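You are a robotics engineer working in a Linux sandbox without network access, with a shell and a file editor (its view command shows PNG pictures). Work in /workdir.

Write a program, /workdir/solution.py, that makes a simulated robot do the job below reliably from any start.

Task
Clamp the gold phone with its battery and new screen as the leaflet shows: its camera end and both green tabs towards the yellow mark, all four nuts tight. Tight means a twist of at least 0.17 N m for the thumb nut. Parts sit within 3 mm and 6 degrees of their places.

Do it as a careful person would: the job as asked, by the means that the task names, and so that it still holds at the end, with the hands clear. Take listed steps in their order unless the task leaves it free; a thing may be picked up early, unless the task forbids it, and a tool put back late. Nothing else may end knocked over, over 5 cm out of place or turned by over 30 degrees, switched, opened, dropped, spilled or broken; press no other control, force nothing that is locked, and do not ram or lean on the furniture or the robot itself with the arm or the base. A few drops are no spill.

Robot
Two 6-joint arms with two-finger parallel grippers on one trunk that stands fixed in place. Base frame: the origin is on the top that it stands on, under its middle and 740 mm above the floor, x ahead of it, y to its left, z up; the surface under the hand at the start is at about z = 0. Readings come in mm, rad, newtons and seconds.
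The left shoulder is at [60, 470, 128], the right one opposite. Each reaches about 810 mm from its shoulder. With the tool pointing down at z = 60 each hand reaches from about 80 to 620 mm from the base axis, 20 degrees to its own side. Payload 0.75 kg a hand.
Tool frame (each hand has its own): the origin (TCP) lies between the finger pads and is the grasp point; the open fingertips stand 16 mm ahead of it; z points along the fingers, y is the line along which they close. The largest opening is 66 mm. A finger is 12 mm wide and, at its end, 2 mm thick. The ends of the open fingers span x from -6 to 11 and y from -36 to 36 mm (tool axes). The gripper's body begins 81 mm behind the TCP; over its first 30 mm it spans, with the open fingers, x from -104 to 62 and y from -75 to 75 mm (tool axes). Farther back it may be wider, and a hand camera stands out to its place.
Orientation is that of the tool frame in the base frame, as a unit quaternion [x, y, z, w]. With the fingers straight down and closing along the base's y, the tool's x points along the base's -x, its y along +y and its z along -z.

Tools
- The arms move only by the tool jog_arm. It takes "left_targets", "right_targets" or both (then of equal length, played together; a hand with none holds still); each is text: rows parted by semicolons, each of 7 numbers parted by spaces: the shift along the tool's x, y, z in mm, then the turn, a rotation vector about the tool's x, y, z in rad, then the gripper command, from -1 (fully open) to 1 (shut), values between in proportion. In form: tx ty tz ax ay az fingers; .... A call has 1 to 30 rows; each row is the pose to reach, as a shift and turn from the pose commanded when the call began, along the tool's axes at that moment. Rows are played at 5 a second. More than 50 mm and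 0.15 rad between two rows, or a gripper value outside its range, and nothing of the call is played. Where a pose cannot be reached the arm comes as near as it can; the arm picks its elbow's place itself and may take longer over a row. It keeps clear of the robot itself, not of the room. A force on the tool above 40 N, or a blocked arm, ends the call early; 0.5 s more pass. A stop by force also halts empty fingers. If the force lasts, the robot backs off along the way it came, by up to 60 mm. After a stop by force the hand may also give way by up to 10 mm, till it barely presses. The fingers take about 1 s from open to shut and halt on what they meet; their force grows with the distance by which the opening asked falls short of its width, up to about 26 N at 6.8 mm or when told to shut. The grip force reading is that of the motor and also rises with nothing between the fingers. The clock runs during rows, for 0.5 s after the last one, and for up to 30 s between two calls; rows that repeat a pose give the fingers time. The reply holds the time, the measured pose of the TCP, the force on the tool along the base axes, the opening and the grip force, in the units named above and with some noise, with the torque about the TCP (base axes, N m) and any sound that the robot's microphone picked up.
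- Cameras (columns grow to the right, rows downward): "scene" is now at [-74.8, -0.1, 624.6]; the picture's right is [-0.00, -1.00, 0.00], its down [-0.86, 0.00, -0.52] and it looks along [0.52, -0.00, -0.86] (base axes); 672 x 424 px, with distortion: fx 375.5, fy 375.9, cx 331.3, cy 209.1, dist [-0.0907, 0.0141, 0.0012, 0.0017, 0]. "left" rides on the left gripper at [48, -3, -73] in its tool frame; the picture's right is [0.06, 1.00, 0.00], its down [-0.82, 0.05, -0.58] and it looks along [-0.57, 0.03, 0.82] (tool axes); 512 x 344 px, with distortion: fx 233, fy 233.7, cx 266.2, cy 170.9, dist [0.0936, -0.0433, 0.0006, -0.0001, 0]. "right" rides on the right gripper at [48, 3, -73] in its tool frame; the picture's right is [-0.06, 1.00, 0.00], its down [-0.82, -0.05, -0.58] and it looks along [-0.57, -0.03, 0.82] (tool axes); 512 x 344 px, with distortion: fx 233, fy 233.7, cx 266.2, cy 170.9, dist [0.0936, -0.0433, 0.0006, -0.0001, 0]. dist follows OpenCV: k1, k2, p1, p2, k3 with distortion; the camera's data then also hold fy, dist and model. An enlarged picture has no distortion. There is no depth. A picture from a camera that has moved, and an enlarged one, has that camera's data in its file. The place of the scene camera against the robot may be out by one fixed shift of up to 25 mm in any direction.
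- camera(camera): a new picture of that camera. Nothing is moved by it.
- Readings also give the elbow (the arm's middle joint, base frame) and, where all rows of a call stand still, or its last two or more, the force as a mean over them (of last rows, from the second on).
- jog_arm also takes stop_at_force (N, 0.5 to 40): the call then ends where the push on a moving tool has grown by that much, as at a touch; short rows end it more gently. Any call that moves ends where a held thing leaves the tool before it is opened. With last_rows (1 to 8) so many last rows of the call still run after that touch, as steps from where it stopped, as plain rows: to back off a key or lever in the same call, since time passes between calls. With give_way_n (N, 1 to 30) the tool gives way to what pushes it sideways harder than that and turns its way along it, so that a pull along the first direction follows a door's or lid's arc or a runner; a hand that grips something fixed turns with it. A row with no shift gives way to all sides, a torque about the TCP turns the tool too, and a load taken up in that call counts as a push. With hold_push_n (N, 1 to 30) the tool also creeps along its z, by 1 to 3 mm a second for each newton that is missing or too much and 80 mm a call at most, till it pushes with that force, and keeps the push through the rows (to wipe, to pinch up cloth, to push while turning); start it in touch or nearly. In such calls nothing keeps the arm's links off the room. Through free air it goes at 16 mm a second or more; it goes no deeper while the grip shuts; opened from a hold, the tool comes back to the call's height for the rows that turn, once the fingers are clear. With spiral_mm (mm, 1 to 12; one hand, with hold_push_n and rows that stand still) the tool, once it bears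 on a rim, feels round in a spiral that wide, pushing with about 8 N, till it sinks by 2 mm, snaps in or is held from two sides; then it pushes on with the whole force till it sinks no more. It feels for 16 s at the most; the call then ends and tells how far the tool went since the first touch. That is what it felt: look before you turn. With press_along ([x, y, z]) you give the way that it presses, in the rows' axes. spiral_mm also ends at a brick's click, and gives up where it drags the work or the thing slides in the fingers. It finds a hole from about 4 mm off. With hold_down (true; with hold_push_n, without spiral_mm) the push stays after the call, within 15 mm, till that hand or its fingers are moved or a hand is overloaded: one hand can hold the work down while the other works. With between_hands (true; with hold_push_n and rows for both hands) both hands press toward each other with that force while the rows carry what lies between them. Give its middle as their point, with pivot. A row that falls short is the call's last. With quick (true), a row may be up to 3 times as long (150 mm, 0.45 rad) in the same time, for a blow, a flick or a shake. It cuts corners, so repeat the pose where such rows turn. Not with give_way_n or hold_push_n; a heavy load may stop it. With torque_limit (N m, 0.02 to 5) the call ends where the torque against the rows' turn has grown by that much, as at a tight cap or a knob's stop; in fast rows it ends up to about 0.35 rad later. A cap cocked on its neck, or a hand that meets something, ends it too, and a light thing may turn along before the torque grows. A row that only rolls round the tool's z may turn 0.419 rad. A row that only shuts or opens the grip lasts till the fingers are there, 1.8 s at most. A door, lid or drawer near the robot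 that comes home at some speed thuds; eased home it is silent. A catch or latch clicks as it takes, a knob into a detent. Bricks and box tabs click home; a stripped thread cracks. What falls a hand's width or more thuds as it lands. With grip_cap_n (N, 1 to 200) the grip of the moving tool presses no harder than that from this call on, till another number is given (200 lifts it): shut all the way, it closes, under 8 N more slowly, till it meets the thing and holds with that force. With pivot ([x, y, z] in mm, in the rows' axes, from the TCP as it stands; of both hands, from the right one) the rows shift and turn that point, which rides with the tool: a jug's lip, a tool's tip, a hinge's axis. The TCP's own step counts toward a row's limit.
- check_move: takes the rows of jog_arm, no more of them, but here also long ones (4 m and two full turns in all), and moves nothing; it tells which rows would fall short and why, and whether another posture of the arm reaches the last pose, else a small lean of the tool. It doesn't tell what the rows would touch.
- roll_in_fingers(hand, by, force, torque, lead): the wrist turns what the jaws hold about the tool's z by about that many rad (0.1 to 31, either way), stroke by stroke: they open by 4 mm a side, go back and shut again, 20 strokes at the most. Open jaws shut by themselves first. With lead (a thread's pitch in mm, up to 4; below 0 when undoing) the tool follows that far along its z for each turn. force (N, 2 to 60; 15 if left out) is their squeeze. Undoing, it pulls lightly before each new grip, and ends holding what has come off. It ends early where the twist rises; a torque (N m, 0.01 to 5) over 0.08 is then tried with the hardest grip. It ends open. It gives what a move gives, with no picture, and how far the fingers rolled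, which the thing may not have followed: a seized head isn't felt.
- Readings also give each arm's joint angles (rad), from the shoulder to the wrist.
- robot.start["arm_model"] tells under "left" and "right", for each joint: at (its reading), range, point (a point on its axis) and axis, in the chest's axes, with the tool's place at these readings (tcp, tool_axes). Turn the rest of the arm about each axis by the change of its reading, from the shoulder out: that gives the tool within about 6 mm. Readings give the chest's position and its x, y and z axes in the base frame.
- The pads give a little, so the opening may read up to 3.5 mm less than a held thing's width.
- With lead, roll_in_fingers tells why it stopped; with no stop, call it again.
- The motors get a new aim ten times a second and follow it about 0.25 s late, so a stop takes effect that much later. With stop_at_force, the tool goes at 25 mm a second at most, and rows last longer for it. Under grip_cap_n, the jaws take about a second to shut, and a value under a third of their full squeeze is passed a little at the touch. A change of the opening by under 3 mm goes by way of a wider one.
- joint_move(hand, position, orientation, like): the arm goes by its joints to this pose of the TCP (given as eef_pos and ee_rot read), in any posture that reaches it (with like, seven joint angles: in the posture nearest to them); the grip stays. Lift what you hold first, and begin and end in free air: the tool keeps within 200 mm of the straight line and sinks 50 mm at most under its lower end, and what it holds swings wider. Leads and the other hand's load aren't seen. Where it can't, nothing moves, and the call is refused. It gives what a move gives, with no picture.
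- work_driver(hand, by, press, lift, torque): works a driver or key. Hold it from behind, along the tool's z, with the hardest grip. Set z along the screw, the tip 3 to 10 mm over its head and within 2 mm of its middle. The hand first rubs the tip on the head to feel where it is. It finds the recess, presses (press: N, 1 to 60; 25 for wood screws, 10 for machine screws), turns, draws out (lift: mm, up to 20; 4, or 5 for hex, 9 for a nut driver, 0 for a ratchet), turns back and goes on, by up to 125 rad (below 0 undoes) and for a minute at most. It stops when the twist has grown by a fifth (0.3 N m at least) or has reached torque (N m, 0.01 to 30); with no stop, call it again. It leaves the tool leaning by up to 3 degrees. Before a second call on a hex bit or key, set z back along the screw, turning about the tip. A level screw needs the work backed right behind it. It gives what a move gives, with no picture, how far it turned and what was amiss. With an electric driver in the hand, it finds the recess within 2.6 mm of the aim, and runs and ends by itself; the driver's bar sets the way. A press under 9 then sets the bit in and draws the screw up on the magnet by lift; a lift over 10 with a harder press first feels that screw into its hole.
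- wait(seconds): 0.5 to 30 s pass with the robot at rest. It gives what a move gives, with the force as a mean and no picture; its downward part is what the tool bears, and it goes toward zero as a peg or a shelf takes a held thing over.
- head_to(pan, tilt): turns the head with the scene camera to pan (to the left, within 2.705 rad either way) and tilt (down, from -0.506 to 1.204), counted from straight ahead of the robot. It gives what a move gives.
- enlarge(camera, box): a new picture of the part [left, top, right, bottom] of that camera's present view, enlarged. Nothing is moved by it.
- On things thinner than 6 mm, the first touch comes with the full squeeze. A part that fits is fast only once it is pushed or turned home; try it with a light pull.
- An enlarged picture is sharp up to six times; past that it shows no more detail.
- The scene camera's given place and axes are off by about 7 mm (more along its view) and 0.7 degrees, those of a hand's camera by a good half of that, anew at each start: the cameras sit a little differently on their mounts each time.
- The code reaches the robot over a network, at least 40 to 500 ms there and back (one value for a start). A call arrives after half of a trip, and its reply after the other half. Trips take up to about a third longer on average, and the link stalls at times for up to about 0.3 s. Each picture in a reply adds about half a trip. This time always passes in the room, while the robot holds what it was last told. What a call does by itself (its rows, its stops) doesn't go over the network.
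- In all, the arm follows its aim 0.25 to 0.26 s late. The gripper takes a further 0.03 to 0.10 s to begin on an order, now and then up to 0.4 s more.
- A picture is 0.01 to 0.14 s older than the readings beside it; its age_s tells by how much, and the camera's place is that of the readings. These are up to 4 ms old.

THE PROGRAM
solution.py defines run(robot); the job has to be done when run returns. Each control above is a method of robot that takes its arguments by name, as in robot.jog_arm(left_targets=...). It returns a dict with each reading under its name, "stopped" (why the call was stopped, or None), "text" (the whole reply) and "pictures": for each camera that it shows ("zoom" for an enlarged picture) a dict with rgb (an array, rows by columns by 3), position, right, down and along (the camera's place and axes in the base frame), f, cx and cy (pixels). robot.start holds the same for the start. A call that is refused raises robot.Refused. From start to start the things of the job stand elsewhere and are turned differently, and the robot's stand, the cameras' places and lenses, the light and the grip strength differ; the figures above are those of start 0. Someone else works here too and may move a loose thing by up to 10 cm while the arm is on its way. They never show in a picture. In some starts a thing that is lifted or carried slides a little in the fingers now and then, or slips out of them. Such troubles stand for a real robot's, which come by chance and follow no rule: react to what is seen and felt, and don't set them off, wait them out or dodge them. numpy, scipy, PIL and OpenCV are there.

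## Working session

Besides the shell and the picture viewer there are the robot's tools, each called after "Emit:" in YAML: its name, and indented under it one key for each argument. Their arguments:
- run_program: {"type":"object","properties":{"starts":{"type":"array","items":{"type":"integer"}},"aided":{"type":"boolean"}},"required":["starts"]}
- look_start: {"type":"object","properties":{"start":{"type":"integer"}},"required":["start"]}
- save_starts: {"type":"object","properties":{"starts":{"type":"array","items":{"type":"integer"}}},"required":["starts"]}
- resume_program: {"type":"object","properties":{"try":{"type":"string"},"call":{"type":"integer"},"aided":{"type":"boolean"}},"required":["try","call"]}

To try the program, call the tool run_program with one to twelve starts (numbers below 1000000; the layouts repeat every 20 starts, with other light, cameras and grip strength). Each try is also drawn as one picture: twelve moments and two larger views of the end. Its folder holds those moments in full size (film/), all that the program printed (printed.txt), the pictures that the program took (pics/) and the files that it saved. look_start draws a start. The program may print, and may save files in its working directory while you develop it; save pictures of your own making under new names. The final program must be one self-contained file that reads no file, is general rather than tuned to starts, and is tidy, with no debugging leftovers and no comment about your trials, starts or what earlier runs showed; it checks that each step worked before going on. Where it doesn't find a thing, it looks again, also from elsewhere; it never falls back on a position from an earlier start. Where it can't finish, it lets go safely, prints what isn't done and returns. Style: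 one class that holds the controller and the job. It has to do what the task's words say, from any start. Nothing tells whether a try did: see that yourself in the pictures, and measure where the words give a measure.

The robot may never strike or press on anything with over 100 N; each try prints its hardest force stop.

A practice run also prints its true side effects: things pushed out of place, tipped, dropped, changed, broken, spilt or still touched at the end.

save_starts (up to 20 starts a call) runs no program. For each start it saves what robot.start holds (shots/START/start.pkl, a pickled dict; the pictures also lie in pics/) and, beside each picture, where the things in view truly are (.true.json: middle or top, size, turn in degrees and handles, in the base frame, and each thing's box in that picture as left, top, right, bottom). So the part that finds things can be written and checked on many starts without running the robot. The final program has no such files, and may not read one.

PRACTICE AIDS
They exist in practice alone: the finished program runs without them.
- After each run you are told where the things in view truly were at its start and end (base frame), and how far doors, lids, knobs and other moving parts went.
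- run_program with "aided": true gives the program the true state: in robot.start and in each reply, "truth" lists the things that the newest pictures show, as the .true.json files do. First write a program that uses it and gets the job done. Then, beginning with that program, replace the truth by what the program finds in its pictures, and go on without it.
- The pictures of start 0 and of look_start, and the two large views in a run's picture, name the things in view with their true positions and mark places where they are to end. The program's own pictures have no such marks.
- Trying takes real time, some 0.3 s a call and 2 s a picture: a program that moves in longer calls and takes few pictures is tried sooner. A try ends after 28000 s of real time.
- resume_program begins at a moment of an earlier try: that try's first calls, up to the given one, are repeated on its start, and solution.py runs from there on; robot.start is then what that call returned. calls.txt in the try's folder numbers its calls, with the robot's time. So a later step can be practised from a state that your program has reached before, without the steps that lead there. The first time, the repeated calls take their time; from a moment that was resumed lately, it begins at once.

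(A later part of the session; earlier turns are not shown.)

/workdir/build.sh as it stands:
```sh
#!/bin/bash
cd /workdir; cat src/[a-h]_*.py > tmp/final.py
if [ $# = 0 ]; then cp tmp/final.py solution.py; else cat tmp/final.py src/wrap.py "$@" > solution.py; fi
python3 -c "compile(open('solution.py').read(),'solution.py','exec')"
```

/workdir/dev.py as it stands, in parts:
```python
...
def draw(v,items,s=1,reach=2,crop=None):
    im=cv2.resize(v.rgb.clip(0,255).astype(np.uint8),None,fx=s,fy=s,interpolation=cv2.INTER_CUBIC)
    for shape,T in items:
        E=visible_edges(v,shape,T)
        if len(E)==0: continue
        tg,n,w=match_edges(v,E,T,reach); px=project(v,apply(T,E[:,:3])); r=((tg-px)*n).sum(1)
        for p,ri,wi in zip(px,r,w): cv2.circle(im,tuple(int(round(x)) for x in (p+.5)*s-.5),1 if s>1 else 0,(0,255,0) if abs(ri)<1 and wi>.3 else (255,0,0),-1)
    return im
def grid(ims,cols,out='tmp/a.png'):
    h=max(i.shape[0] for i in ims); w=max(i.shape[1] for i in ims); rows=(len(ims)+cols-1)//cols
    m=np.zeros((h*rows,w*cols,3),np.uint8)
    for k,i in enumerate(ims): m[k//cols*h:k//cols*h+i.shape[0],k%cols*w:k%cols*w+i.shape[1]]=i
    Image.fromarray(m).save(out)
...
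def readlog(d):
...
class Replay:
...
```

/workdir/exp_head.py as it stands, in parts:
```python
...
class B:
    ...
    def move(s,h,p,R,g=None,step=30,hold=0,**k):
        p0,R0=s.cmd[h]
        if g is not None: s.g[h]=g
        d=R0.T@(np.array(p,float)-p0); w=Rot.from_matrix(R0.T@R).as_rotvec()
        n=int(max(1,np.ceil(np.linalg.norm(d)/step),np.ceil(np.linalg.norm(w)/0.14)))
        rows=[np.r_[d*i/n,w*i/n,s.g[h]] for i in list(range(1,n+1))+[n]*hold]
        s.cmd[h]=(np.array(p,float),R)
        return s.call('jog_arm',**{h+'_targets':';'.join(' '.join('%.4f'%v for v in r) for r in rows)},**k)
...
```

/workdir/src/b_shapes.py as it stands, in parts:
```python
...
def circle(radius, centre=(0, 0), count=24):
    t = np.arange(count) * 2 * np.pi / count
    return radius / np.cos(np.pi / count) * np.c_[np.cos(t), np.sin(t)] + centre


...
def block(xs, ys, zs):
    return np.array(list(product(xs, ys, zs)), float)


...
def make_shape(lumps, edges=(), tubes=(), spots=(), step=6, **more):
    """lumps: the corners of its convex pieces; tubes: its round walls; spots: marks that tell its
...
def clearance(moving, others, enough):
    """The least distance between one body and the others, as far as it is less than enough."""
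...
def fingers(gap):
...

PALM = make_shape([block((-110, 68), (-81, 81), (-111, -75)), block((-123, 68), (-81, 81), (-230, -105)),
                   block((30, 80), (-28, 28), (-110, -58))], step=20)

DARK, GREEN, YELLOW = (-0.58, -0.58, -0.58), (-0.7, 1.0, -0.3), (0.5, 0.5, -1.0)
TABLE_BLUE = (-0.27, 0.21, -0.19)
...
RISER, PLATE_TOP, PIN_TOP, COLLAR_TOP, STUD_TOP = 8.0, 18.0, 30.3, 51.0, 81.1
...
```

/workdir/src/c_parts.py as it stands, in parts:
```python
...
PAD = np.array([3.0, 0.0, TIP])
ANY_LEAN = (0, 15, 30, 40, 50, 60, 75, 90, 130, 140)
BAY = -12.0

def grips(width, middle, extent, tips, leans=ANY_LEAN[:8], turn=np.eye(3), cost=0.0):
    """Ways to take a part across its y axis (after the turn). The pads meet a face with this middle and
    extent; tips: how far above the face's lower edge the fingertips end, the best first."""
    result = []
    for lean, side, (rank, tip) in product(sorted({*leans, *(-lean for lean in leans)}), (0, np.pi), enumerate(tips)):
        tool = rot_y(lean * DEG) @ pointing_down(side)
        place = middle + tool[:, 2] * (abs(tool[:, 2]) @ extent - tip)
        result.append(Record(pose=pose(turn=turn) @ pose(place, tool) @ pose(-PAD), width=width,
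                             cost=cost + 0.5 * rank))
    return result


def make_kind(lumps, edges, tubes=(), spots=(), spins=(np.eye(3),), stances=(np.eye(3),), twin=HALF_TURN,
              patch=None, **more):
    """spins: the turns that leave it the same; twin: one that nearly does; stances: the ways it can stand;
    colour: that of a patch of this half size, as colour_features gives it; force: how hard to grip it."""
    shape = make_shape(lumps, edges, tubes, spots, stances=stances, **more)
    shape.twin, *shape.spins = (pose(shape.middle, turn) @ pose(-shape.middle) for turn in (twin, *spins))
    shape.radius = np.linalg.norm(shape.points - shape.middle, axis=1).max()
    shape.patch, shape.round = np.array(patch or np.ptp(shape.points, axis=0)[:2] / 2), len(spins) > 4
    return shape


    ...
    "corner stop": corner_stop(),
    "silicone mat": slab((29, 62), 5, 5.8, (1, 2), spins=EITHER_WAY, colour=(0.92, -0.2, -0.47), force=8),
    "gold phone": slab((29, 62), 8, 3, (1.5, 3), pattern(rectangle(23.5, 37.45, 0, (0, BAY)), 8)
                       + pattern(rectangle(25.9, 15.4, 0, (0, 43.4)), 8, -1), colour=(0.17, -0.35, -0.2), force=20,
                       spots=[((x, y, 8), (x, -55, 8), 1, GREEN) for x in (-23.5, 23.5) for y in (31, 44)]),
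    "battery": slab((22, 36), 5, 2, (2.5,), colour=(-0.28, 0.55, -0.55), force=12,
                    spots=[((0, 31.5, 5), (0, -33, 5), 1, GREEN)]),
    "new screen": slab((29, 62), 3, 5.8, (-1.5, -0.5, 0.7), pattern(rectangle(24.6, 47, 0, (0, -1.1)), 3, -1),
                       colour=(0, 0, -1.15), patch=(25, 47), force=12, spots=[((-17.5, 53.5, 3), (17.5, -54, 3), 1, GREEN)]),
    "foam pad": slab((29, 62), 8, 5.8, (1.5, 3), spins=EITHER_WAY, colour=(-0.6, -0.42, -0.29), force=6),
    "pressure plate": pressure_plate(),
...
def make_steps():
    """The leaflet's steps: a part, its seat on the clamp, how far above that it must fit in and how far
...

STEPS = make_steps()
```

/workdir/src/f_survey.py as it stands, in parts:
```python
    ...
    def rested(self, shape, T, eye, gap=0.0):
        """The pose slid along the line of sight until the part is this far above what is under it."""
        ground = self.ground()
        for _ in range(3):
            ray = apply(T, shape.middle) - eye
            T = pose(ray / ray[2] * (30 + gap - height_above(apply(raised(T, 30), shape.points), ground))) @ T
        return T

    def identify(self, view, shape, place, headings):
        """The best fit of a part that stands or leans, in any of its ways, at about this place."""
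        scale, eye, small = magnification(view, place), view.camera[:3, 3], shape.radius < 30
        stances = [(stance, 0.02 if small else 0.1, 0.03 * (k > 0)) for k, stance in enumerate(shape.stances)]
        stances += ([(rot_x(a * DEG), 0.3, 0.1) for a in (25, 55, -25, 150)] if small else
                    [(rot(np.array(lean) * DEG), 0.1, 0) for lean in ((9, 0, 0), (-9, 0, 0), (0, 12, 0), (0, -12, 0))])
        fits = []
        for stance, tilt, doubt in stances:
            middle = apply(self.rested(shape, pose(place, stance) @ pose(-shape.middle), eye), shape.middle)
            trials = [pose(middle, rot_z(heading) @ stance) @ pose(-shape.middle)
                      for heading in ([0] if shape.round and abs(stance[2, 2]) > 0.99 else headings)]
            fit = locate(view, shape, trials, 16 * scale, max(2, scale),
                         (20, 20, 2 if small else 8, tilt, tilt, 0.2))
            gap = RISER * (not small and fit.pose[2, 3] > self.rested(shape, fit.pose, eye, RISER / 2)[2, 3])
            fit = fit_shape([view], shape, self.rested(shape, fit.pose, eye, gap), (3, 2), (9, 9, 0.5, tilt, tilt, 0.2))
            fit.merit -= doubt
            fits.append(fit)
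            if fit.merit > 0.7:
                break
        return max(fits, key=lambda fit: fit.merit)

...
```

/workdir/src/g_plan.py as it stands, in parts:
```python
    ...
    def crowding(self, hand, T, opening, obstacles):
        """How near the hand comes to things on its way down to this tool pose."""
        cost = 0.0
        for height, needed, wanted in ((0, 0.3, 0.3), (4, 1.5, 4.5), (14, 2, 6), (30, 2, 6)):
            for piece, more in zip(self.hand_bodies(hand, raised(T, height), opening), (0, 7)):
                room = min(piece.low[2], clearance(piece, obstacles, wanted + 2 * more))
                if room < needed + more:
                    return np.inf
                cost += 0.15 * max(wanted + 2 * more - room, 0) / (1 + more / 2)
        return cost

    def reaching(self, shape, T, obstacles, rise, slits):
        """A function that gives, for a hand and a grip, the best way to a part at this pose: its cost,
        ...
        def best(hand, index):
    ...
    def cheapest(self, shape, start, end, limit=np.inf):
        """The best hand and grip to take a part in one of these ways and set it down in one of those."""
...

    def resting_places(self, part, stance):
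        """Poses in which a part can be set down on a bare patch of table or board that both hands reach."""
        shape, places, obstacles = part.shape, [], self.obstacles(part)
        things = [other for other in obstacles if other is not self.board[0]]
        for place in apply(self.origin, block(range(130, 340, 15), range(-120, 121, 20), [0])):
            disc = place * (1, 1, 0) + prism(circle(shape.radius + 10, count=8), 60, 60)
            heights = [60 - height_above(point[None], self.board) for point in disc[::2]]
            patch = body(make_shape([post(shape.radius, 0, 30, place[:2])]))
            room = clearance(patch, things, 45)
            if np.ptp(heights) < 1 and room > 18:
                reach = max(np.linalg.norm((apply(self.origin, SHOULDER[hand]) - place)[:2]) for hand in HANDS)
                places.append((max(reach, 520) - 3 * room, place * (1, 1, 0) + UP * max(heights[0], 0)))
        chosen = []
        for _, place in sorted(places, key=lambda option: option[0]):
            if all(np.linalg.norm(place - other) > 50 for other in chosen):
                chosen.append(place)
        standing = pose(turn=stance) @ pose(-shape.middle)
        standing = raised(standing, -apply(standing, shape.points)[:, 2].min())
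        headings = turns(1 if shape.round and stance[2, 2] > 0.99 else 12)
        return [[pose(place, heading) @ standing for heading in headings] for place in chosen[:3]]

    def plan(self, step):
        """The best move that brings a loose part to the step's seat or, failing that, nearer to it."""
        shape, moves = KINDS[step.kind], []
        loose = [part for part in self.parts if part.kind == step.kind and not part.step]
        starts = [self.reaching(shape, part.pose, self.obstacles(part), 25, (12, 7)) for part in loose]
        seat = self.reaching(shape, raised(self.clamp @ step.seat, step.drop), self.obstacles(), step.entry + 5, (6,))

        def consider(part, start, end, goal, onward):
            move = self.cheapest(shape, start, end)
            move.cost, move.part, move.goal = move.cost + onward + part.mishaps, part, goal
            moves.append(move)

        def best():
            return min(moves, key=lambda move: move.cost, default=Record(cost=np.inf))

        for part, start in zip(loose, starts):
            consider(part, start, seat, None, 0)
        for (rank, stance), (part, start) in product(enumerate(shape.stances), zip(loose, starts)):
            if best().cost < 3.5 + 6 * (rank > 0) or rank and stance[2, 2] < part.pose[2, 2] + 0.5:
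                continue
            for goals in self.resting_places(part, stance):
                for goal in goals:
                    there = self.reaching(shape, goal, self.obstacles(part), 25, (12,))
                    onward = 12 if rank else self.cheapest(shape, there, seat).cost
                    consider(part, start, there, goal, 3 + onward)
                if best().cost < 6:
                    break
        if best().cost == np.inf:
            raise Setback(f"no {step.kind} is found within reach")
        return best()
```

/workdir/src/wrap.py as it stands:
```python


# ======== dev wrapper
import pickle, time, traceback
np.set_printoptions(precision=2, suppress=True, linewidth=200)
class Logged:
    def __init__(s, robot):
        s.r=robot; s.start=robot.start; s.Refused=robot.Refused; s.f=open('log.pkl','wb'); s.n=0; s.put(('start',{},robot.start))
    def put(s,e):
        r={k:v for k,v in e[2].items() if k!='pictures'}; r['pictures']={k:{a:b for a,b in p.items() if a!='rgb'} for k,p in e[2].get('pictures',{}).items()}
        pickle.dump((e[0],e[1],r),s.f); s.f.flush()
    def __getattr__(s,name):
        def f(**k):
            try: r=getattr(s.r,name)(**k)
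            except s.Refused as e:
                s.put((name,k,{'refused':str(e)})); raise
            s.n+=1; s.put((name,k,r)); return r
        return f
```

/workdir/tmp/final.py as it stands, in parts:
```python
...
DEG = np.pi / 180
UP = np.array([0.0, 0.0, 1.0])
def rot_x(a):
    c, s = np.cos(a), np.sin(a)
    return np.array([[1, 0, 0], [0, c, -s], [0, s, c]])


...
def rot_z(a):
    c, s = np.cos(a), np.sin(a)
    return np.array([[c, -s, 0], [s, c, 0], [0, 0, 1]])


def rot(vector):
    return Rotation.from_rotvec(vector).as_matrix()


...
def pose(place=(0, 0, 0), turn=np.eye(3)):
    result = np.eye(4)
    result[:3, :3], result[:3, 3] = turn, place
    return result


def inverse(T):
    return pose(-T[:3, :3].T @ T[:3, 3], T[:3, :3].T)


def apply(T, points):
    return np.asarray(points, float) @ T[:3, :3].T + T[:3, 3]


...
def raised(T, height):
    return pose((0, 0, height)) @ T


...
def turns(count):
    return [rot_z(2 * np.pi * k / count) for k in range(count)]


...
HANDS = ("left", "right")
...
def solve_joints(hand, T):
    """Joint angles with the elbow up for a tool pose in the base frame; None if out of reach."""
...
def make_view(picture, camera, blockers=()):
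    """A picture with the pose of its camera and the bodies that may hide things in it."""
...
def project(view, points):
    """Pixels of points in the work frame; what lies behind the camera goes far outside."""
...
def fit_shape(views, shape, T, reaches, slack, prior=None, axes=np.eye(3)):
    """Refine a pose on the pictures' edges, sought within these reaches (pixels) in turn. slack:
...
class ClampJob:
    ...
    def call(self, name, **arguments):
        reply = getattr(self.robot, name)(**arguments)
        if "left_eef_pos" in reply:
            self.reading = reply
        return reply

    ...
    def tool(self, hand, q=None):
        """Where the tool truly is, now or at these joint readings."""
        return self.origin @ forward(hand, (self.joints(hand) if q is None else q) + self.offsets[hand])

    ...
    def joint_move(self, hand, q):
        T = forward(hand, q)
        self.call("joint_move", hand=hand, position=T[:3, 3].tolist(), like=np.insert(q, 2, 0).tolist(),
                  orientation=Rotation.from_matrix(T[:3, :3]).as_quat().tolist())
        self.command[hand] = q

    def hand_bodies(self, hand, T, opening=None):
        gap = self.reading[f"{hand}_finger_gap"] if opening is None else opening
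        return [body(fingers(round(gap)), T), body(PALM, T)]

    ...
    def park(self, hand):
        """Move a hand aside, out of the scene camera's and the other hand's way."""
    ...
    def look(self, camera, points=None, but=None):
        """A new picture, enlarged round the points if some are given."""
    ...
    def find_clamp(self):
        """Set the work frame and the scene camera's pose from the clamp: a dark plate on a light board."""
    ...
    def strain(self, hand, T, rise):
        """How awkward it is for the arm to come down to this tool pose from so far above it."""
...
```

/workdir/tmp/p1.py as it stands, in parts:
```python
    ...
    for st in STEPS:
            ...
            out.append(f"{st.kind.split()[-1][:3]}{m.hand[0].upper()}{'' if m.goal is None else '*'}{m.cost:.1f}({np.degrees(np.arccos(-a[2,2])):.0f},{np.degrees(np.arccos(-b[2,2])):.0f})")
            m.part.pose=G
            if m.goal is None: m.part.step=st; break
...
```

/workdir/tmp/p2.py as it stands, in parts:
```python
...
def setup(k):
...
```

```bash
cd /workdir && python3 - <<'E'
s=open('src/b_shapes.py').read()
s=s.replace("""PALM = make_shape([block((-110, 68), (-81, 81), (-111, -75)), block((-123, 68), (-81, 81), (-230, -105)),
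                   block((30, 80), (-28, 28), (-110, -58))], step=20)""","""PALM = make_shape([block((-104, 62), (-75, 75), (-111, -81)), block((-117, 62), (-75, 75), (-230, -111)),
                   block((30, 72), (-25, 25), (-105, -60))], step=20)""")
open('src/b_shapes.py','w').write(s)
s=open('src/f_survey.py').read()
s=s.replace("""            gap = RISER * (not small and fit.pose[2, 3] > self.rested(shape, fit.pose, eye, RISER / 2)[2, 3])
            fit = fit_shape([view], shape, self.rested(shape, fit.pose, eye, gap), (3, 2), (9, 9, 0.5, tilt, tilt, 0.2))
""","""            resting = self.rested(shape, fit.pose, eye, shape.riser)
            fit = fit_shape([view], shape, resting, (3, 2), (9, 9, 0.5, tilt, tilt, 0.2))
""")
s=s.replace("pose(place, stance) @ pose(-shape.middle), eye), shape.middle)","pose(place, stance) @ pose(-shape.middle), eye, shape.riser),\n                           shape.middle)")
s=s.replace("(20, 20, 2 if small else 8, tilt, tilt, 0.2))","(20, 20, 2 if small else 6, tilt, tilt, 0.2))")
open('src/f_survey.py','w').write(s)
s=open('src/c_parts.py').read()
s=s.replace("patch=None, **more):","patch=None, riser=0.0, **more):").replace("stances=stances, **more)","stances=stances, riser=riser, **more)")
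s=s.replace("force: how hard to grip it.\"\"\"","force: how hard to grip it;\n    riser: the height of the block that it is likely to lie on.\"\"\"")
s=s.replace("colour=(0.92, -0.2, -0.47), force=8)","colour=(0.92, -0.2, -0.47), force=8,\n                         riser=RISER)")
s=s.replace("colour=(0.17, -0.35, -0.2), force=20,","colour=(0.17, -0.35, -0.2),\n                       force=20, riser=RISER,").replace("colour=(-0.28, 0.55, -0.55), force=12,","colour=(-0.28, 0.55, -0.55), force=12, riser=RISER,")
s=s.replace("patch=(25, 47), force=12, spots","patch=(25, 47), force=12, riser=RISER,\n                       spots").replace("colour=(-0.6, -0.42, -0.29), force=6)","colour=(-0.6, -0.42, -0.29), force=6,\n                     riser=RISER)")
s=s.replace("ANY_LEAN = (0, 15, 30, 40, 50, 60, 75, 90, 130, 140)","ANY_LEAN = (0, 15, 30, 45, 60, 75, 90, 135)").replace("ANY_LEAN[:8]","ANY_LEAN[:7]")
open('src/c_parts.py','w').write(s)
s=open('src/g_plan.py').read()
a=s.index("        standing = pose(turn=stance)"); b=s.index("    def plan(")
s=s[:a]+"        return chosen[:3]\n\n"+s[b:]
s=s.replace("def resting_places(self, part, stance):","def free_places(self, part):").replace("Poses in which a part can be set down on a bare patch of table or board that both hands reach.","Bare patches of table or board, with room for this part, that both hands reach.")
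a=s.index("        for (rank, stance), (part, start)"); b=s.index("        if best().cost == np.inf")
s=s[:a]+"""        for stance, tip, (part, start) in product(shape.stances, TIPS, zip(loose, starts)):
            upright, rise = stance[2, 2] > 0.5, stance[2, 2] - part.pose[2, 2]
            penalty = 3 + 2 * (tip[2, 2] < 1) + 12 * (not upright)
            if best().cost < penalty + 0.5 or rise < 0.5 and penalty > 3:
                continue
            obstacles = self.obstacles(part)
            for place in self.free_places(part):
                for heading in turns(1 if shape.round and rise < 0.1 else 12):
                    goal, rest = (standing(shape, place, heading @ turn @ stance) for turn in (tip, np.eye(3)))
                    onward = self.cheapest(shape, self.reaching(shape, rest, obstacles, 25, (12,)), seat).cost
                    consider(part, start, self.reaching(shape, goal, obstacles, 25, (10,)), goal, rest,
                             penalty + onward * upright if upright else penalty)
                if best().cost < penalty + 3:
                    break
"""+s[b:]
s=s.replace("penalty + onward * upright if upright else penalty","penalty + (onward if upright else 0)")
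s=s.replace("def consider(part, start, end, goal, onward):","def consider(part, start, end, goal, rest, onward):").replace("move.cost, move.part, move.goal = move.cost + onward + part.mishaps, part, goal","move.cost, move.part, move.goal, move.rest = move.cost + onward + part.mishaps, part, goal, rest").replace("consider(part, start, seat, None, 0)","consider(part, start, seat, None, None, 0)")
s=s.replace("zip(self.hand_bodies(hand, raised(T, height), opening), (0, 7))","zip(self.hand_bodies(hand, raised(T, height), opening), (0, 8))")
open('src/g_plan.py','w').write(s)
s=open('src/c_parts.py').read()
s=s.replace("STEPS = make_steps()\n",'''STEPS = make_steps()
TIPS = [np.eye(3)] + [rot(axis * 15 * DEG) for axis in np.vstack([np.eye(3)[:2], -np.eye(3)[:2]])]


def standing(shape, place, turn):
    """The pose of a part, turned this way, that touches the ground with its middle over the place."""
    T = pose(turn=turn) @ pose(-shape.middle)
    return pose(place - UP * apply(T, shape.points)[:, 2].min()) @ T
''')
open('src/c_parts.py','w').write(s)
E
sed -i 's/m.part.pose=G$/m.part.pose=G if m.goal is None else m.rest/' tmp/p1.py
rm tmp/state*.pkl
(timeout 570 python3 tmp/p1.py 0 2 4 6 8 > tmp/o1.txt 2>&1 &  timeout 570 python3 tmp/p1.py 3 1 5 7 9 > tmp/o2.txt 2>&1; wait); cat tmp/o1.txt tmp/o2.txt
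```

```text
0 20 4 stoR0.0(1,0) stoR0.3(0,0) stoL0.1(1,0) stoR*3.1(1,0) stoL0.1(0,0) FAIL(silicone mat) phoL0.3(0,0) batL0.0(0,0) scrL0.0(0,0) padL0.0(0,0) plaL0.1(10,0) barR0.7(7,15) barR*3.4(7,0) barL0.3(0,0) rinL0.0(0,0) rinL0.5(15,15) rinR2.5(30,30) rinR0.9(15,15) nutR0.3(0,0) nutL1.9(30,30) nutR0.8(15,15) nutR0.8(15,15)
2 120 3 stoR0.0(1,0) stoR0.0(1,0) stoL0.1(1,0) stoR1.4(15,15) FAIL(silicone mat) phoL0.3(0,0) batL0.0(2,0) scrL0.0(0,0) padL0.0(0,0) plaL0.1(5,0) barR0.3(0,0) FAIL(cross bar) rinR0.0(0,0) rinR0.1(0,0) rinL0.4(0,0) FAIL(buffer ring) nutR0.0(0,0) nutL0.0(0,0) nutR0.1(1,0) nutR0.5(15,15)
4 125 3 stoR0.0(1,0) stoR0.2(1,0) stoR*3.1(1,0) stoL0.1(0,0) stoR*3.5(1,0) stoL0.0(0,0) FAIL(silicone mat) phoL0.3(0,0) batL0.0(0,0) scrL0.0(0,0) padL0.0(0,0) plaL0.1(9,0) barR0.8(13,15) barR*3.7(0,0) barL0.6(0,0) rinL0.0(1,0) rinL0.5(15,15) rinR2.5(30,30) rinR0.8(15,15) nutR0.2(0,0) nutL0.5(0,0) nutR0.8(15,15) FAIL(thumb nut)
6 18 3 stoR0.0(1,0) stoR0.1(1,0) stoR*3.1(1,0) stoL0.1(0,0) stoR*5.1(15,15) stoL0.1(0,0) FAIL(silicone mat) phoL0.3(2,0) batL0.0(0,0) scrL0.0(0,0) padL0.0(0,0) plaL0.1(8,0) barR0.6(2,0) barR2.7(30,30) rinL0.0(0,0) rinL0.5(15,15) rinR2.4(30,30) rinR0.6(15,15) nutR0.1(0,0) nutR1.9(30,30) nutR0.5(15,15) nutR2.0(30,30)
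8 13 2 stoR0.1(1,0) stoR0.1(0,0) stoL0.3(1,0) stoR1.7(15,15) FAIL(silicone mat) phoL0.3(2,0) batL0.1(1,0) scrL0.1(0,0) padL0.1(0,0) plaL0.1(9,0) barR0.4(2,0) barR1.1(15,15) rinR0.0(0,0) rinR0.5(15,15) rinL1.3(27,15) rinR0.5(15,15) nutR0.0(1,0) nutL1.9(30,30) nutR0.5(15,15) nutR0.5(15,15)
3 47 25 stoR0.0(0,0) stoR0.0(0,0) stoR1.9(15,15) stoR*9.0(30,45) stoL0.0(0,0) FAIL(silicone mat) phoL0.3(0,0) batL0.0(0,0) scrL0.0(0,0) padL0.0(0,0) plaL0.1(6,0) barR0.3(1,0) barR0.6(1,0) rinR0.0(0,0) rinR0.1(0,0) rinL0.0(0,0) rinR0.8(21,15) nutR0.0(0,0) nutL0.1(0,0) nutR0.1(0,0) nutR4.5(44,45)
1 26 7 stoR0.0(1,0) stoR0.1(1,0) stoR*3.1(1,0) stoL0.0(0,0) stoR*3.0(1,0) stoL0.0(0,0) FAIL(silicone mat) phoL0.3(0,0) batL0.0(0,0) scrL0.0(0,0) padL0.0(0,0) plaL0.1(7,0) barR0.8(13,15) barL2.3(30,30) rinR0.1(0,0) rinR0.6(15,15) rinR2.4(30,30) rinR0.7(15,15) nutL0.0(0,0) nutL0.0(0,0) nutR1.0(15,15) nutR4.1(44,45)
5 19 4 stoR0.0(1,0) stoR0.2(1,0) stoL0.0(1,0) stoL0.5(15,15) FAIL(silicone mat) phoL0.3(2,0) batL0.0(0,0) scrL0.0(0,0) padL0.0(0,0) plaL0.2(11,0) barR0.7(10,15) barR*3.3(0,0) barL0.3(0,0) rinL0.0(0,0) rinL0.7(15,15) rinR2.5(30,30) rinR0.8(15,15) nutL0.0(0,0) nutR2.0(30,30) nutR0.7(15,15) nutR0.9(15,15)
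7 22 3 stoR0.0(1,0) stoR0.4(2,0) stoL0.1(1,0) stoR*3.5(1,0) stoL0.1(0,0) FAIL(silicone mat) phoL0.3(2,0) batL0.0(0,0) scrL0.0(0,0) padL0.0(0,0) plaL0.2(12,0) barL0.8(3,0) barR*3.4(1,0) barL0.3(0,0) rinL0.0(0,0) rinL0.7(0,0) rinR2.6(30,30) rinR2.8(30,30) nutL0.0(0,0) nutL1.3(15,15) nutR1.0(15,15) nutR0.9(15,15)
9 20 2 stoR0.0(1,0) stoR0.1(1,0) stoL0.0(0,0) stoR*4.8(15,15) stoL0.1(0,0) FAIL(silicone mat) phoL0.3(0,0) batL0.0(0,0) scrL0.0(0,0) padL0.0(0,0) plaL0.2(12,0) barR0.8(2,0) FAIL(cross bar) rinL0.0(0,0) rinL0.5(15,15) rinR1.3(8,30) rinR0.6(15,15) nutR0.1(1,0) nutR1.9(30,30) nutR0.6(15,15) nutR0.6(15,15)
```

```bash
cd /workdir && cat > tmp/p5.py <<'E'
exec(open('tmp/p2.py').read().split('for k,kind in')[0])
ims=[]
def lean(T): return round(float(np.degrees(np.arccos(-T[2,2]))*np.sign(T[2,0])))
for k,kind in ((2,'cross bar'),(9,'cross bar'),(2,'buffer ring'),(4,'thumb nut')):
    j=setup(k)
    for p in j.parts:
        if p.kind!=kind: continue
        st=j.reaching(p.shape,p.pose,j.obstacles(p),25,(12,7)); ok=[(h[0],lean(p.pose@st(h,i).spin@g.pose),lean(g.pose)) for h in HANDS for i,g in enumerate(p.shape.grips) if st(h,i).cost<99]
        if ok and p.pose[2,2]>.9: continue
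        print(k,kind,apply(inverse(j.origin),p.pose[:3,3]),sorted(set(ok)))
        v=j.look('scene',p.pose[:3,3]+block((-110,110),(-110,110),(0,))); v.blockers=[]; im=draw(v,[(p.shape,p.pose)],1)
        for q in project(v,j.furniture[0].points).astype(int): cv2.circle(im,tuple(map(int,q)),2,(255,0,255),-1)
        ims.append(im)
        if not ok:
            for g in p.shape.grips:
                T=p.pose@g.pose; s=j.strain('right',T,25)
                if s<99: print('  ',lean(T),round(s,1),[[round(float(min(b.low[2],clearance(b,j.obstacles(p),20))),1) for b in j.hand_bodies('right',raised(T,z),min(66,g.width+7))] for z in (0,30)],end='')
            print()
grid(ims,2)
E
python3 tmp/p5.py
```

```text
2 cross bar [ 565.64 -268.95    0.18] []
   -1 0.0 [[2.0, -29.7], [8.4, -35.5]]   -1 0.0 [[4.0, -29.7], [8.0, -35.5]]   -15 0.2 [[0.9, -26.2], [8.7, -28.1]]   -15 0.2 [[2.8, -26.2], [8.5, -28.1]]   -30 1.1 [[0.4, -11.9], [13.5, -13.0]]   -30 1.1 [[2.1, -13.0], [13.7, -11.0]]   15 0.6 [[0.9, -27.1], [9.7, -32.8]]   15 0.6 [[2.8, -27.1], [9.1, -32.8]]   -1 0.0 [[1.9, -29.7], [11.2, -30.2]]   -1 0.0 [[3.9, -29.7], [11.2, -30.2]]   -15 0.2 [[0.8, -14.6], [20.0, -14.5]]   -15 0.2 [[2.8, -14.6], [20.0, -12.5]]   -30 1.3 [[0.3, 1.4], [20.0, 12.5]]   -30 1.3 [[2.0, 3.4], [20.0, 14.3]]   -1 0.0 [[1.9, -29.7], [8.0, -35.5]]   -1 0.0 [[3.9, -29.7], [8.1, -35.5]]   -15 0.2 [[0.9, -22.3], [11.8, -20.0]]   -15 0.2 [[2.8, -22.3], [11.8, -18.0]]
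9 cross bar [ 611.15 -253.01    0.36] []
   15 0.6 [[1.1, -26.3], [20.0, -15.2]]   15 0.6 [[3.0, -26.3], [20.0, -15.2]]   -15 0.7 [[1.1, -13.0], [20.0, -9.9]]   -15 0.7 [[3.0, -13.0], [20.0, -9.9]]   30 1.0 [[0.6, -31.6], [20.0, -20.6]]   30 1.0 [[2.3, -31.3], [20.0, -20.6]]   -30 1.0 [[0.5, -29.7], [20.0, -20.6]]   -30 1.0 [[2.2, -29.7], [20.0, -20.6]]   -1 0.7 [[2.2, -20.9], [20.0, -10.6]]   -1 0.8 [[4.2, -20.9], [20.0, -12.0]]   1 0.9 [[2.2, -9.4], [20.0, -9.5]]   1 0.9 [[4.2, -9.4], [20.0, -9.5]]   15 0.4 [[1.2, -22.3], [7.4, -14.9]]   15 0.4 [[3.1, -20.9], [6.1, -12.9]]   -15 0.4 [[1.2, -22.3], [8.2, -14.9]]   -15 0.4 [[3.1, -20.9], [6.7, -12.9]]   30 1.0 [[0.7, -23.7], [-2.1, -15.0]]   30 1.0 [[2.4, -21.7], [-2.8, -13.0]]   -30 1.0 [[0.6, -23.7], [-0.8, -15.0]]   -30 1.0 [[2.3, -21.7], [-1.5, -13.0]]   15 0.5 [[1.2, -26.3], [18.8, -15.2]]   15 0.5 [[3.1, -25.0], [18.4, -15.2]]   -15 0.5 [[1.1, -20.9], [20.0, -15.2]]   -15 0.5 [[3.0, -20.9], [19.6, -15.2]]
2 buffer ring [177.15  23.27   9.02] [('l', -17, 75), ('l', -2, -90), ('l', -2, 90), ('r', -17, 75), ('r', -2, -90), ('r', -2, 90)]
4 thumb nut [225.83  35.2   11.66] [('l', -30, 60), ('l', -15, 75), ('l', 0, -90), ('l', 0, 90), ('l', 15, -75), ('r', -30, 60), ('r', -15, 75), ('r', 0, -90), ('r', 0, 90), ('r', 15, -75)]
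```

View /workdir/tmp/a.png

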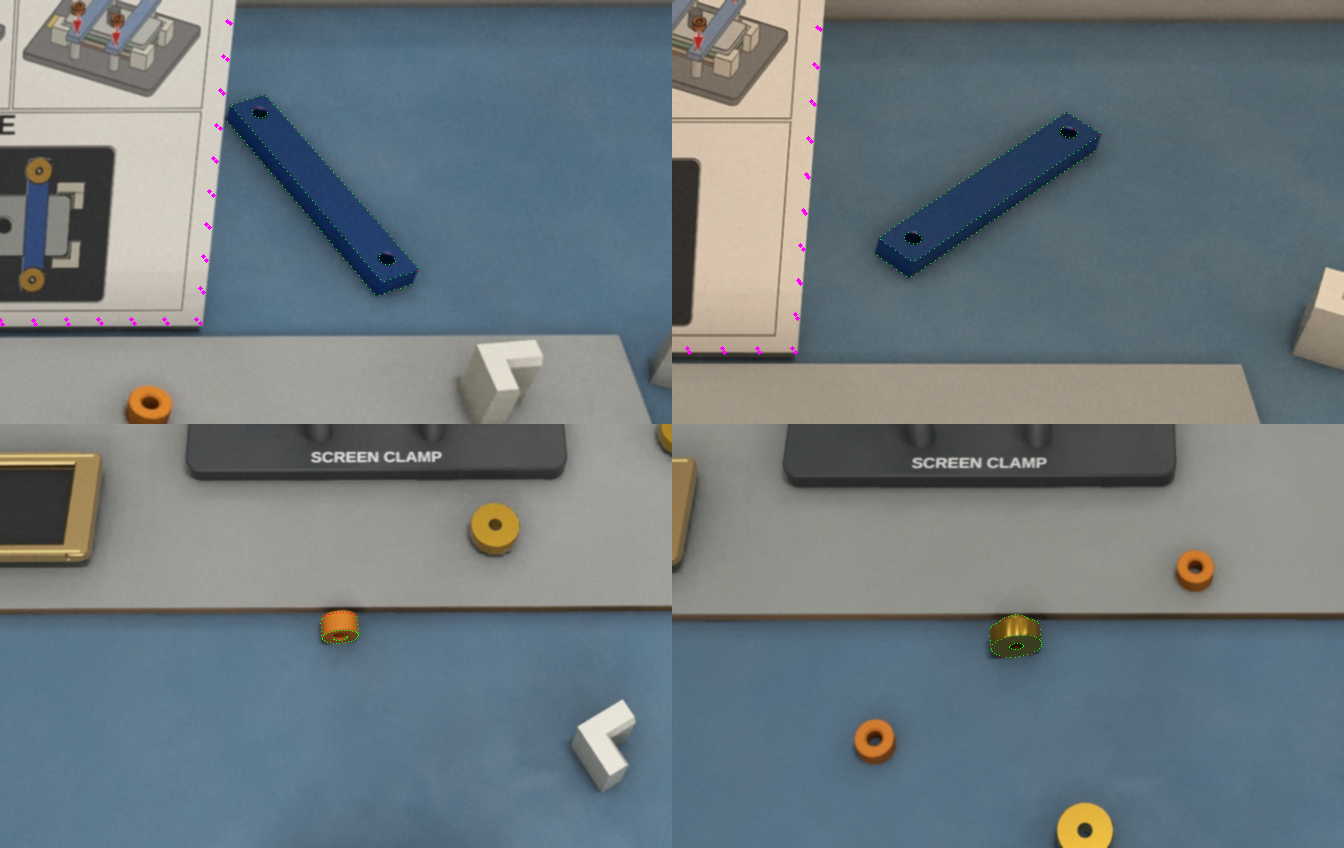

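```bash
cd /workdir && ls runs/006_start5 runs/006_start5/film | head -40; python3 -c "
from PIL import Image
import glob
for f in sorted(glob.glob('runs/006_start5/film/*'))[:3]: print(f,Image.open(f).size)"; python3 mont.py 3 0.7 $(ls runs/006_start5/film/* | sed -n '3,8p'); cat mont.py
```

```text
runs/006_start5:
calls.txt
film
film.png
log.pkl
pics
printed.txt
solution.py

runs/006_start5/film:
00_0s.png
01_13s.png
02_41s.png
03_59s.png
04_84s.png
05_101s.png
06_126s.png
07_148s.png
08_184s.png
09_222s.png
10_279s.png
11_325s.png
runs/006_start5/film/00_0s.png (640, 400)
runs/006_start5/film/01_13s.png (640, 400)
runs/006_start5/film/02_41s.png (640, 400)
import sys, numpy as np
from PIL import Image, ImageDraw
def mont(fs, out, cols=2, scale=1.0, label=True):
    ims=[Image.open(f).convert('RGB') for f in fs]
    w=max(i.width for i in ims); h=max(i.height for i in ims)
    w=int(w*scale); h=int(h*scale)
    rows=(len(ims)+cols-1)//cols
    m=Image.new('RGB',(w*cols,h*rows))
    for k,(i,f) in enumerate(zip(ims,fs)):
        i=i.resize((int(i.width*scale),int(i.height*scale)),Image.LANCZOS)
        if label: ImageDraw.Draw(i).text((3,3),f.split('/')[-1][:-4],fill=(255,255,0))
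        m.paste(i,((k%cols)*w,(k//cols)*h))
    m.save(out)
if __name__=='__main__':
    mont(sys.argv[3:],'tmp/a.png',int(sys.argv[1]),float(sys.argv[2]))
```

View /workdir/tmp/a.png

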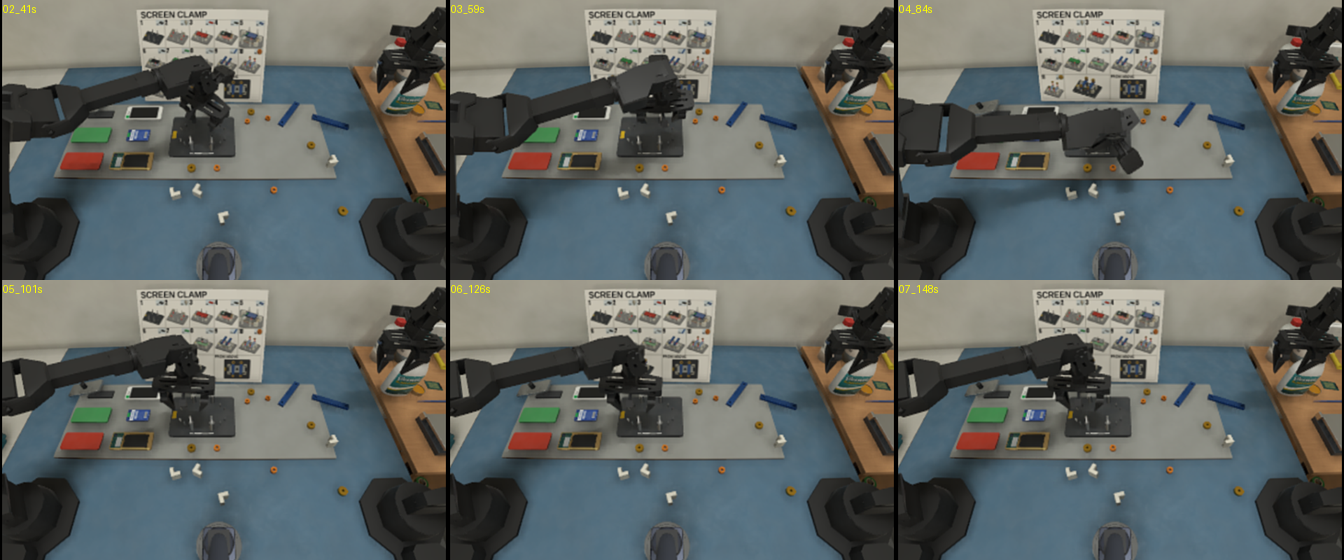

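```bash
cd /workdir && cat > src/exp4.py <<'E'
def run(robot):
    robot=Logged(robot); j=ClampJob(robot)
    for k in HANDS: j.park(k)
    j.call('head_to',pan=0,tilt=0.95); j.find_clamp()
    base=np.array([[0,1,0],[0,0,1],[1,0,0]],float)  # tool z = base y
    for a in (0,90,180,45):
        R=rot_x(-0.35)@base@rot_z(a*DEG+0.6)
        q=solve_joints('right',pose((230,90,230),R))
        if abs(q[5])>2.9: continue
        j.joint_move('right',q); T=j.tool('right')
        j.look('scene',apply(T,block((-100,100),(-100,100),(-200,20))))
E
./build.sh src/exp4.py
```

```text
(no output)
```

Emit:
run_program:
  starts: [0]

```text
start 0: the program ran to its end; ended at 24 s after 13 calls; force stops 0; side effects: none; picture: runs/015_start0/film.png
truly, at the start (base frame, mm): corner stop middle [167.0, 97.0, 14.0], turned -136.0 degrees; corner stop middle [368.0, -148.0, 22.0], turned -116.0 degrees; corner stop middle [435.0, -394.0, 14.0], turned -113.0 degrees; corner stop middle [326.0, -230.0, 22.0], turned -11.0 degrees; silicone mat middle [277.0, 411.0, 19.0], turned -90.0 degrees; blue battery middle [372.0, 256.0, 18.0], turned -90.0 degrees; gold phone body middle [277.0, 256.0, 20.0], turned -90.0 degrees; new screen middle [467.0, 256.0, 18.0], turned -90.0 degrees; foam pad middle [372.0, 411.0, 20.0], turned -90.0 degrees; pressure plate middle [528.0, 479.0, 22.0], turned -118.0 degrees; cross bar middle [205.0, -360.0, 10.0], turned 27.0 degrees; cross bar middle [537.0, -239.0, 11.0], turned 141.0 degrees; buffer ring middle [474.0, -167.0, 13.0], turned -7.0 degrees; buffer ring middle [192.0, -142.0, 5.0], turned -178.0 degrees; buffer ring middle [200.0, -66.0, 5.0], turned -180.0 degrees; buffer ring middle [393.0, -320.0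, 13.0], turned 119.0 degrees
truly, at the end (base frame, mm): corner stop middle [167.0, 97.0, 14.0], turned -136.0 degrees; corner stop middle [368.0, -148.0, 22.0], turned -116.0 degrees; corner stop middle [326.0, -230.0, 22.0], turned -11.0 degrees; silicone mat middle [277.0, 411.0, 19.0], turned -90.0 degrees; blue battery middle [372.0, 256.0, 18.0], turned -90.0 degrees; gold phone body middle [277.0, 256.0, 20.0], turned -90.0 degrees; new screen middle [467.0, 256.0, 18.0], turned -90.0 degrees; foam pad middle [372.0, 411.0, 20.0], turned -90.0 degrees; pressure plate middle [528.0, 479.0, 22.0], turned -118.0 degrees; cross bar middle [205.0, -360.0, 10.0], turned 27.0 degrees; cross bar middle [537.0, -239.0, 11.0], turned 141.0 degrees; buffer ring middle [474.0, -167.0, 13.0], turned -7.0 degrees; buffer ring middle [192.0, -142.0, 5.0], turned -178.0 degrees; buffer ring middle [200.0, -66.0, 5.0], turned -180.0 degrees; buffer ring middle [393.0, -320.0, 13.0], turned 119.0 degrees; thumb nut middle [311.0, -336.0, 15.0], turned 71.0 degrees
```

```bash
cd /workdir && cat > tmp/h1.py <<'E'
exec(open('dev.py').read())
L=readlog('runs/015_start0'); R=Replay('runs/015_start0'); j=ClampJob(R)
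for k in HANDS: j.park(k)
j.call('head_to',pan=0,tilt=0.95); j.find_clamp(); ims=[]
try:
  while True:
    j.call('joint_move'); T=j.tool('right'); n=R.L[R.n+1][0]; p=list(j.call(n)['pictures'].values())[0]; v=make_view(p,j.scene.camera)
    im=(255*(v.rgb/255)**.5).astype(np.uint8).copy()
    for q in project(v,apply(T,PALM.points)).astype(int): cv2.circle(im,tuple(map(int,q)),1,(255,0,255),-1)
    for q in project(v,apply(T,fingers(66).points)).astype(int): cv2.circle(im,tuple(map(int,q)),0,(0,255,0),-1)
    ims.append(im)
except EndOfLog: pass
grid(ims,2)
E
python3 tmp/h1.py
```

```text
(no output)
```

View /workdir/tmp/a.png

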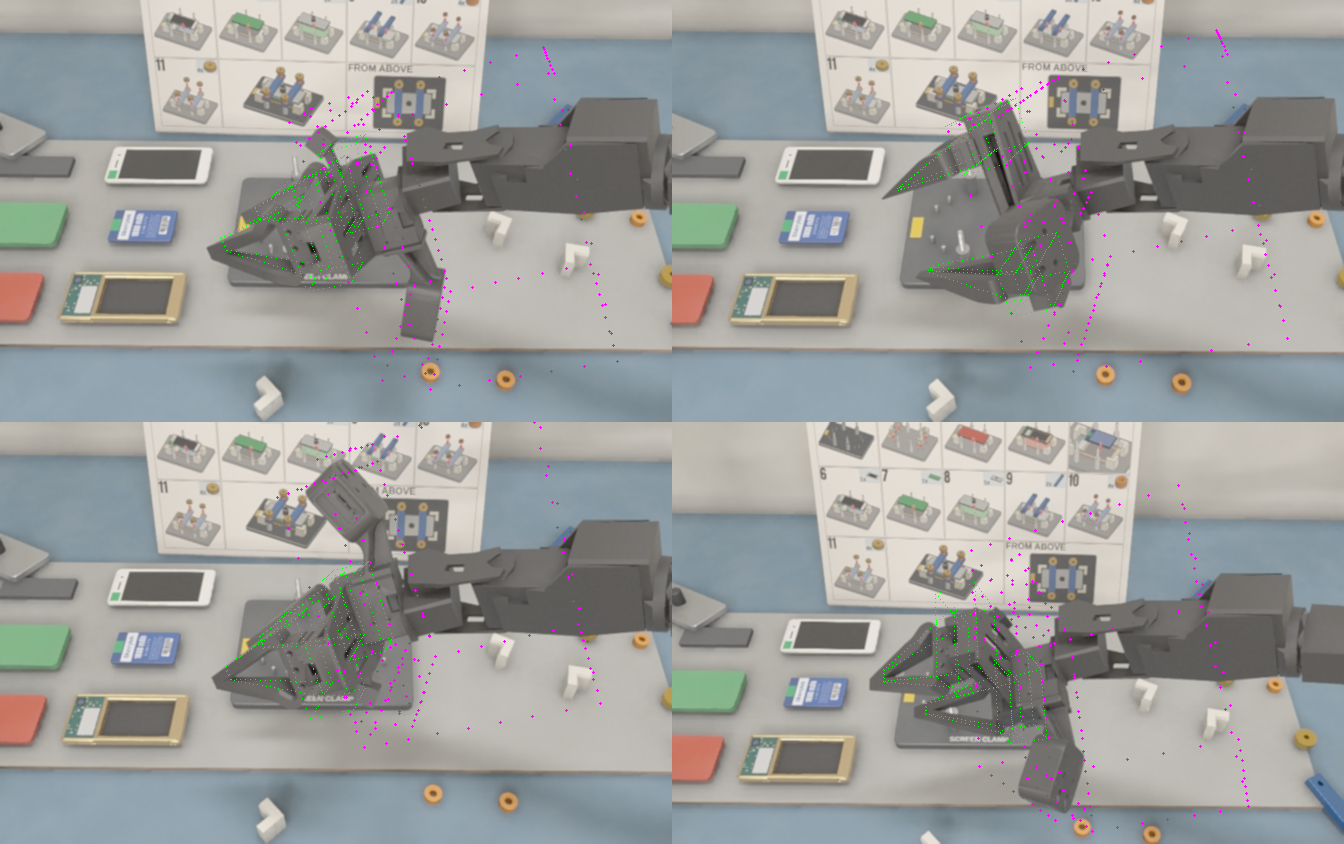

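```bash
cd /workdir && python3 - <<'E'
s=open('src/b_shapes.py').read()
a=s.index("PALM = make_shape"); b=s.index("DARK, GREEN")
s=s[:a]+"""PALM = make_shape([block((-30, 36), (-75, 75), (-111, -72)), block((-38, 38), (-42, 42), (-230, -111)),
                   block((-114, -38), (-24, 24), (-150, -103)), block((30, 66), (-16, 16), (-100, -61))], step=12)

"""+s[b:]
open('src/b_shapes.py','w').write(s)
E
python3 tmp/h1.py
```

```text
(no output)
```

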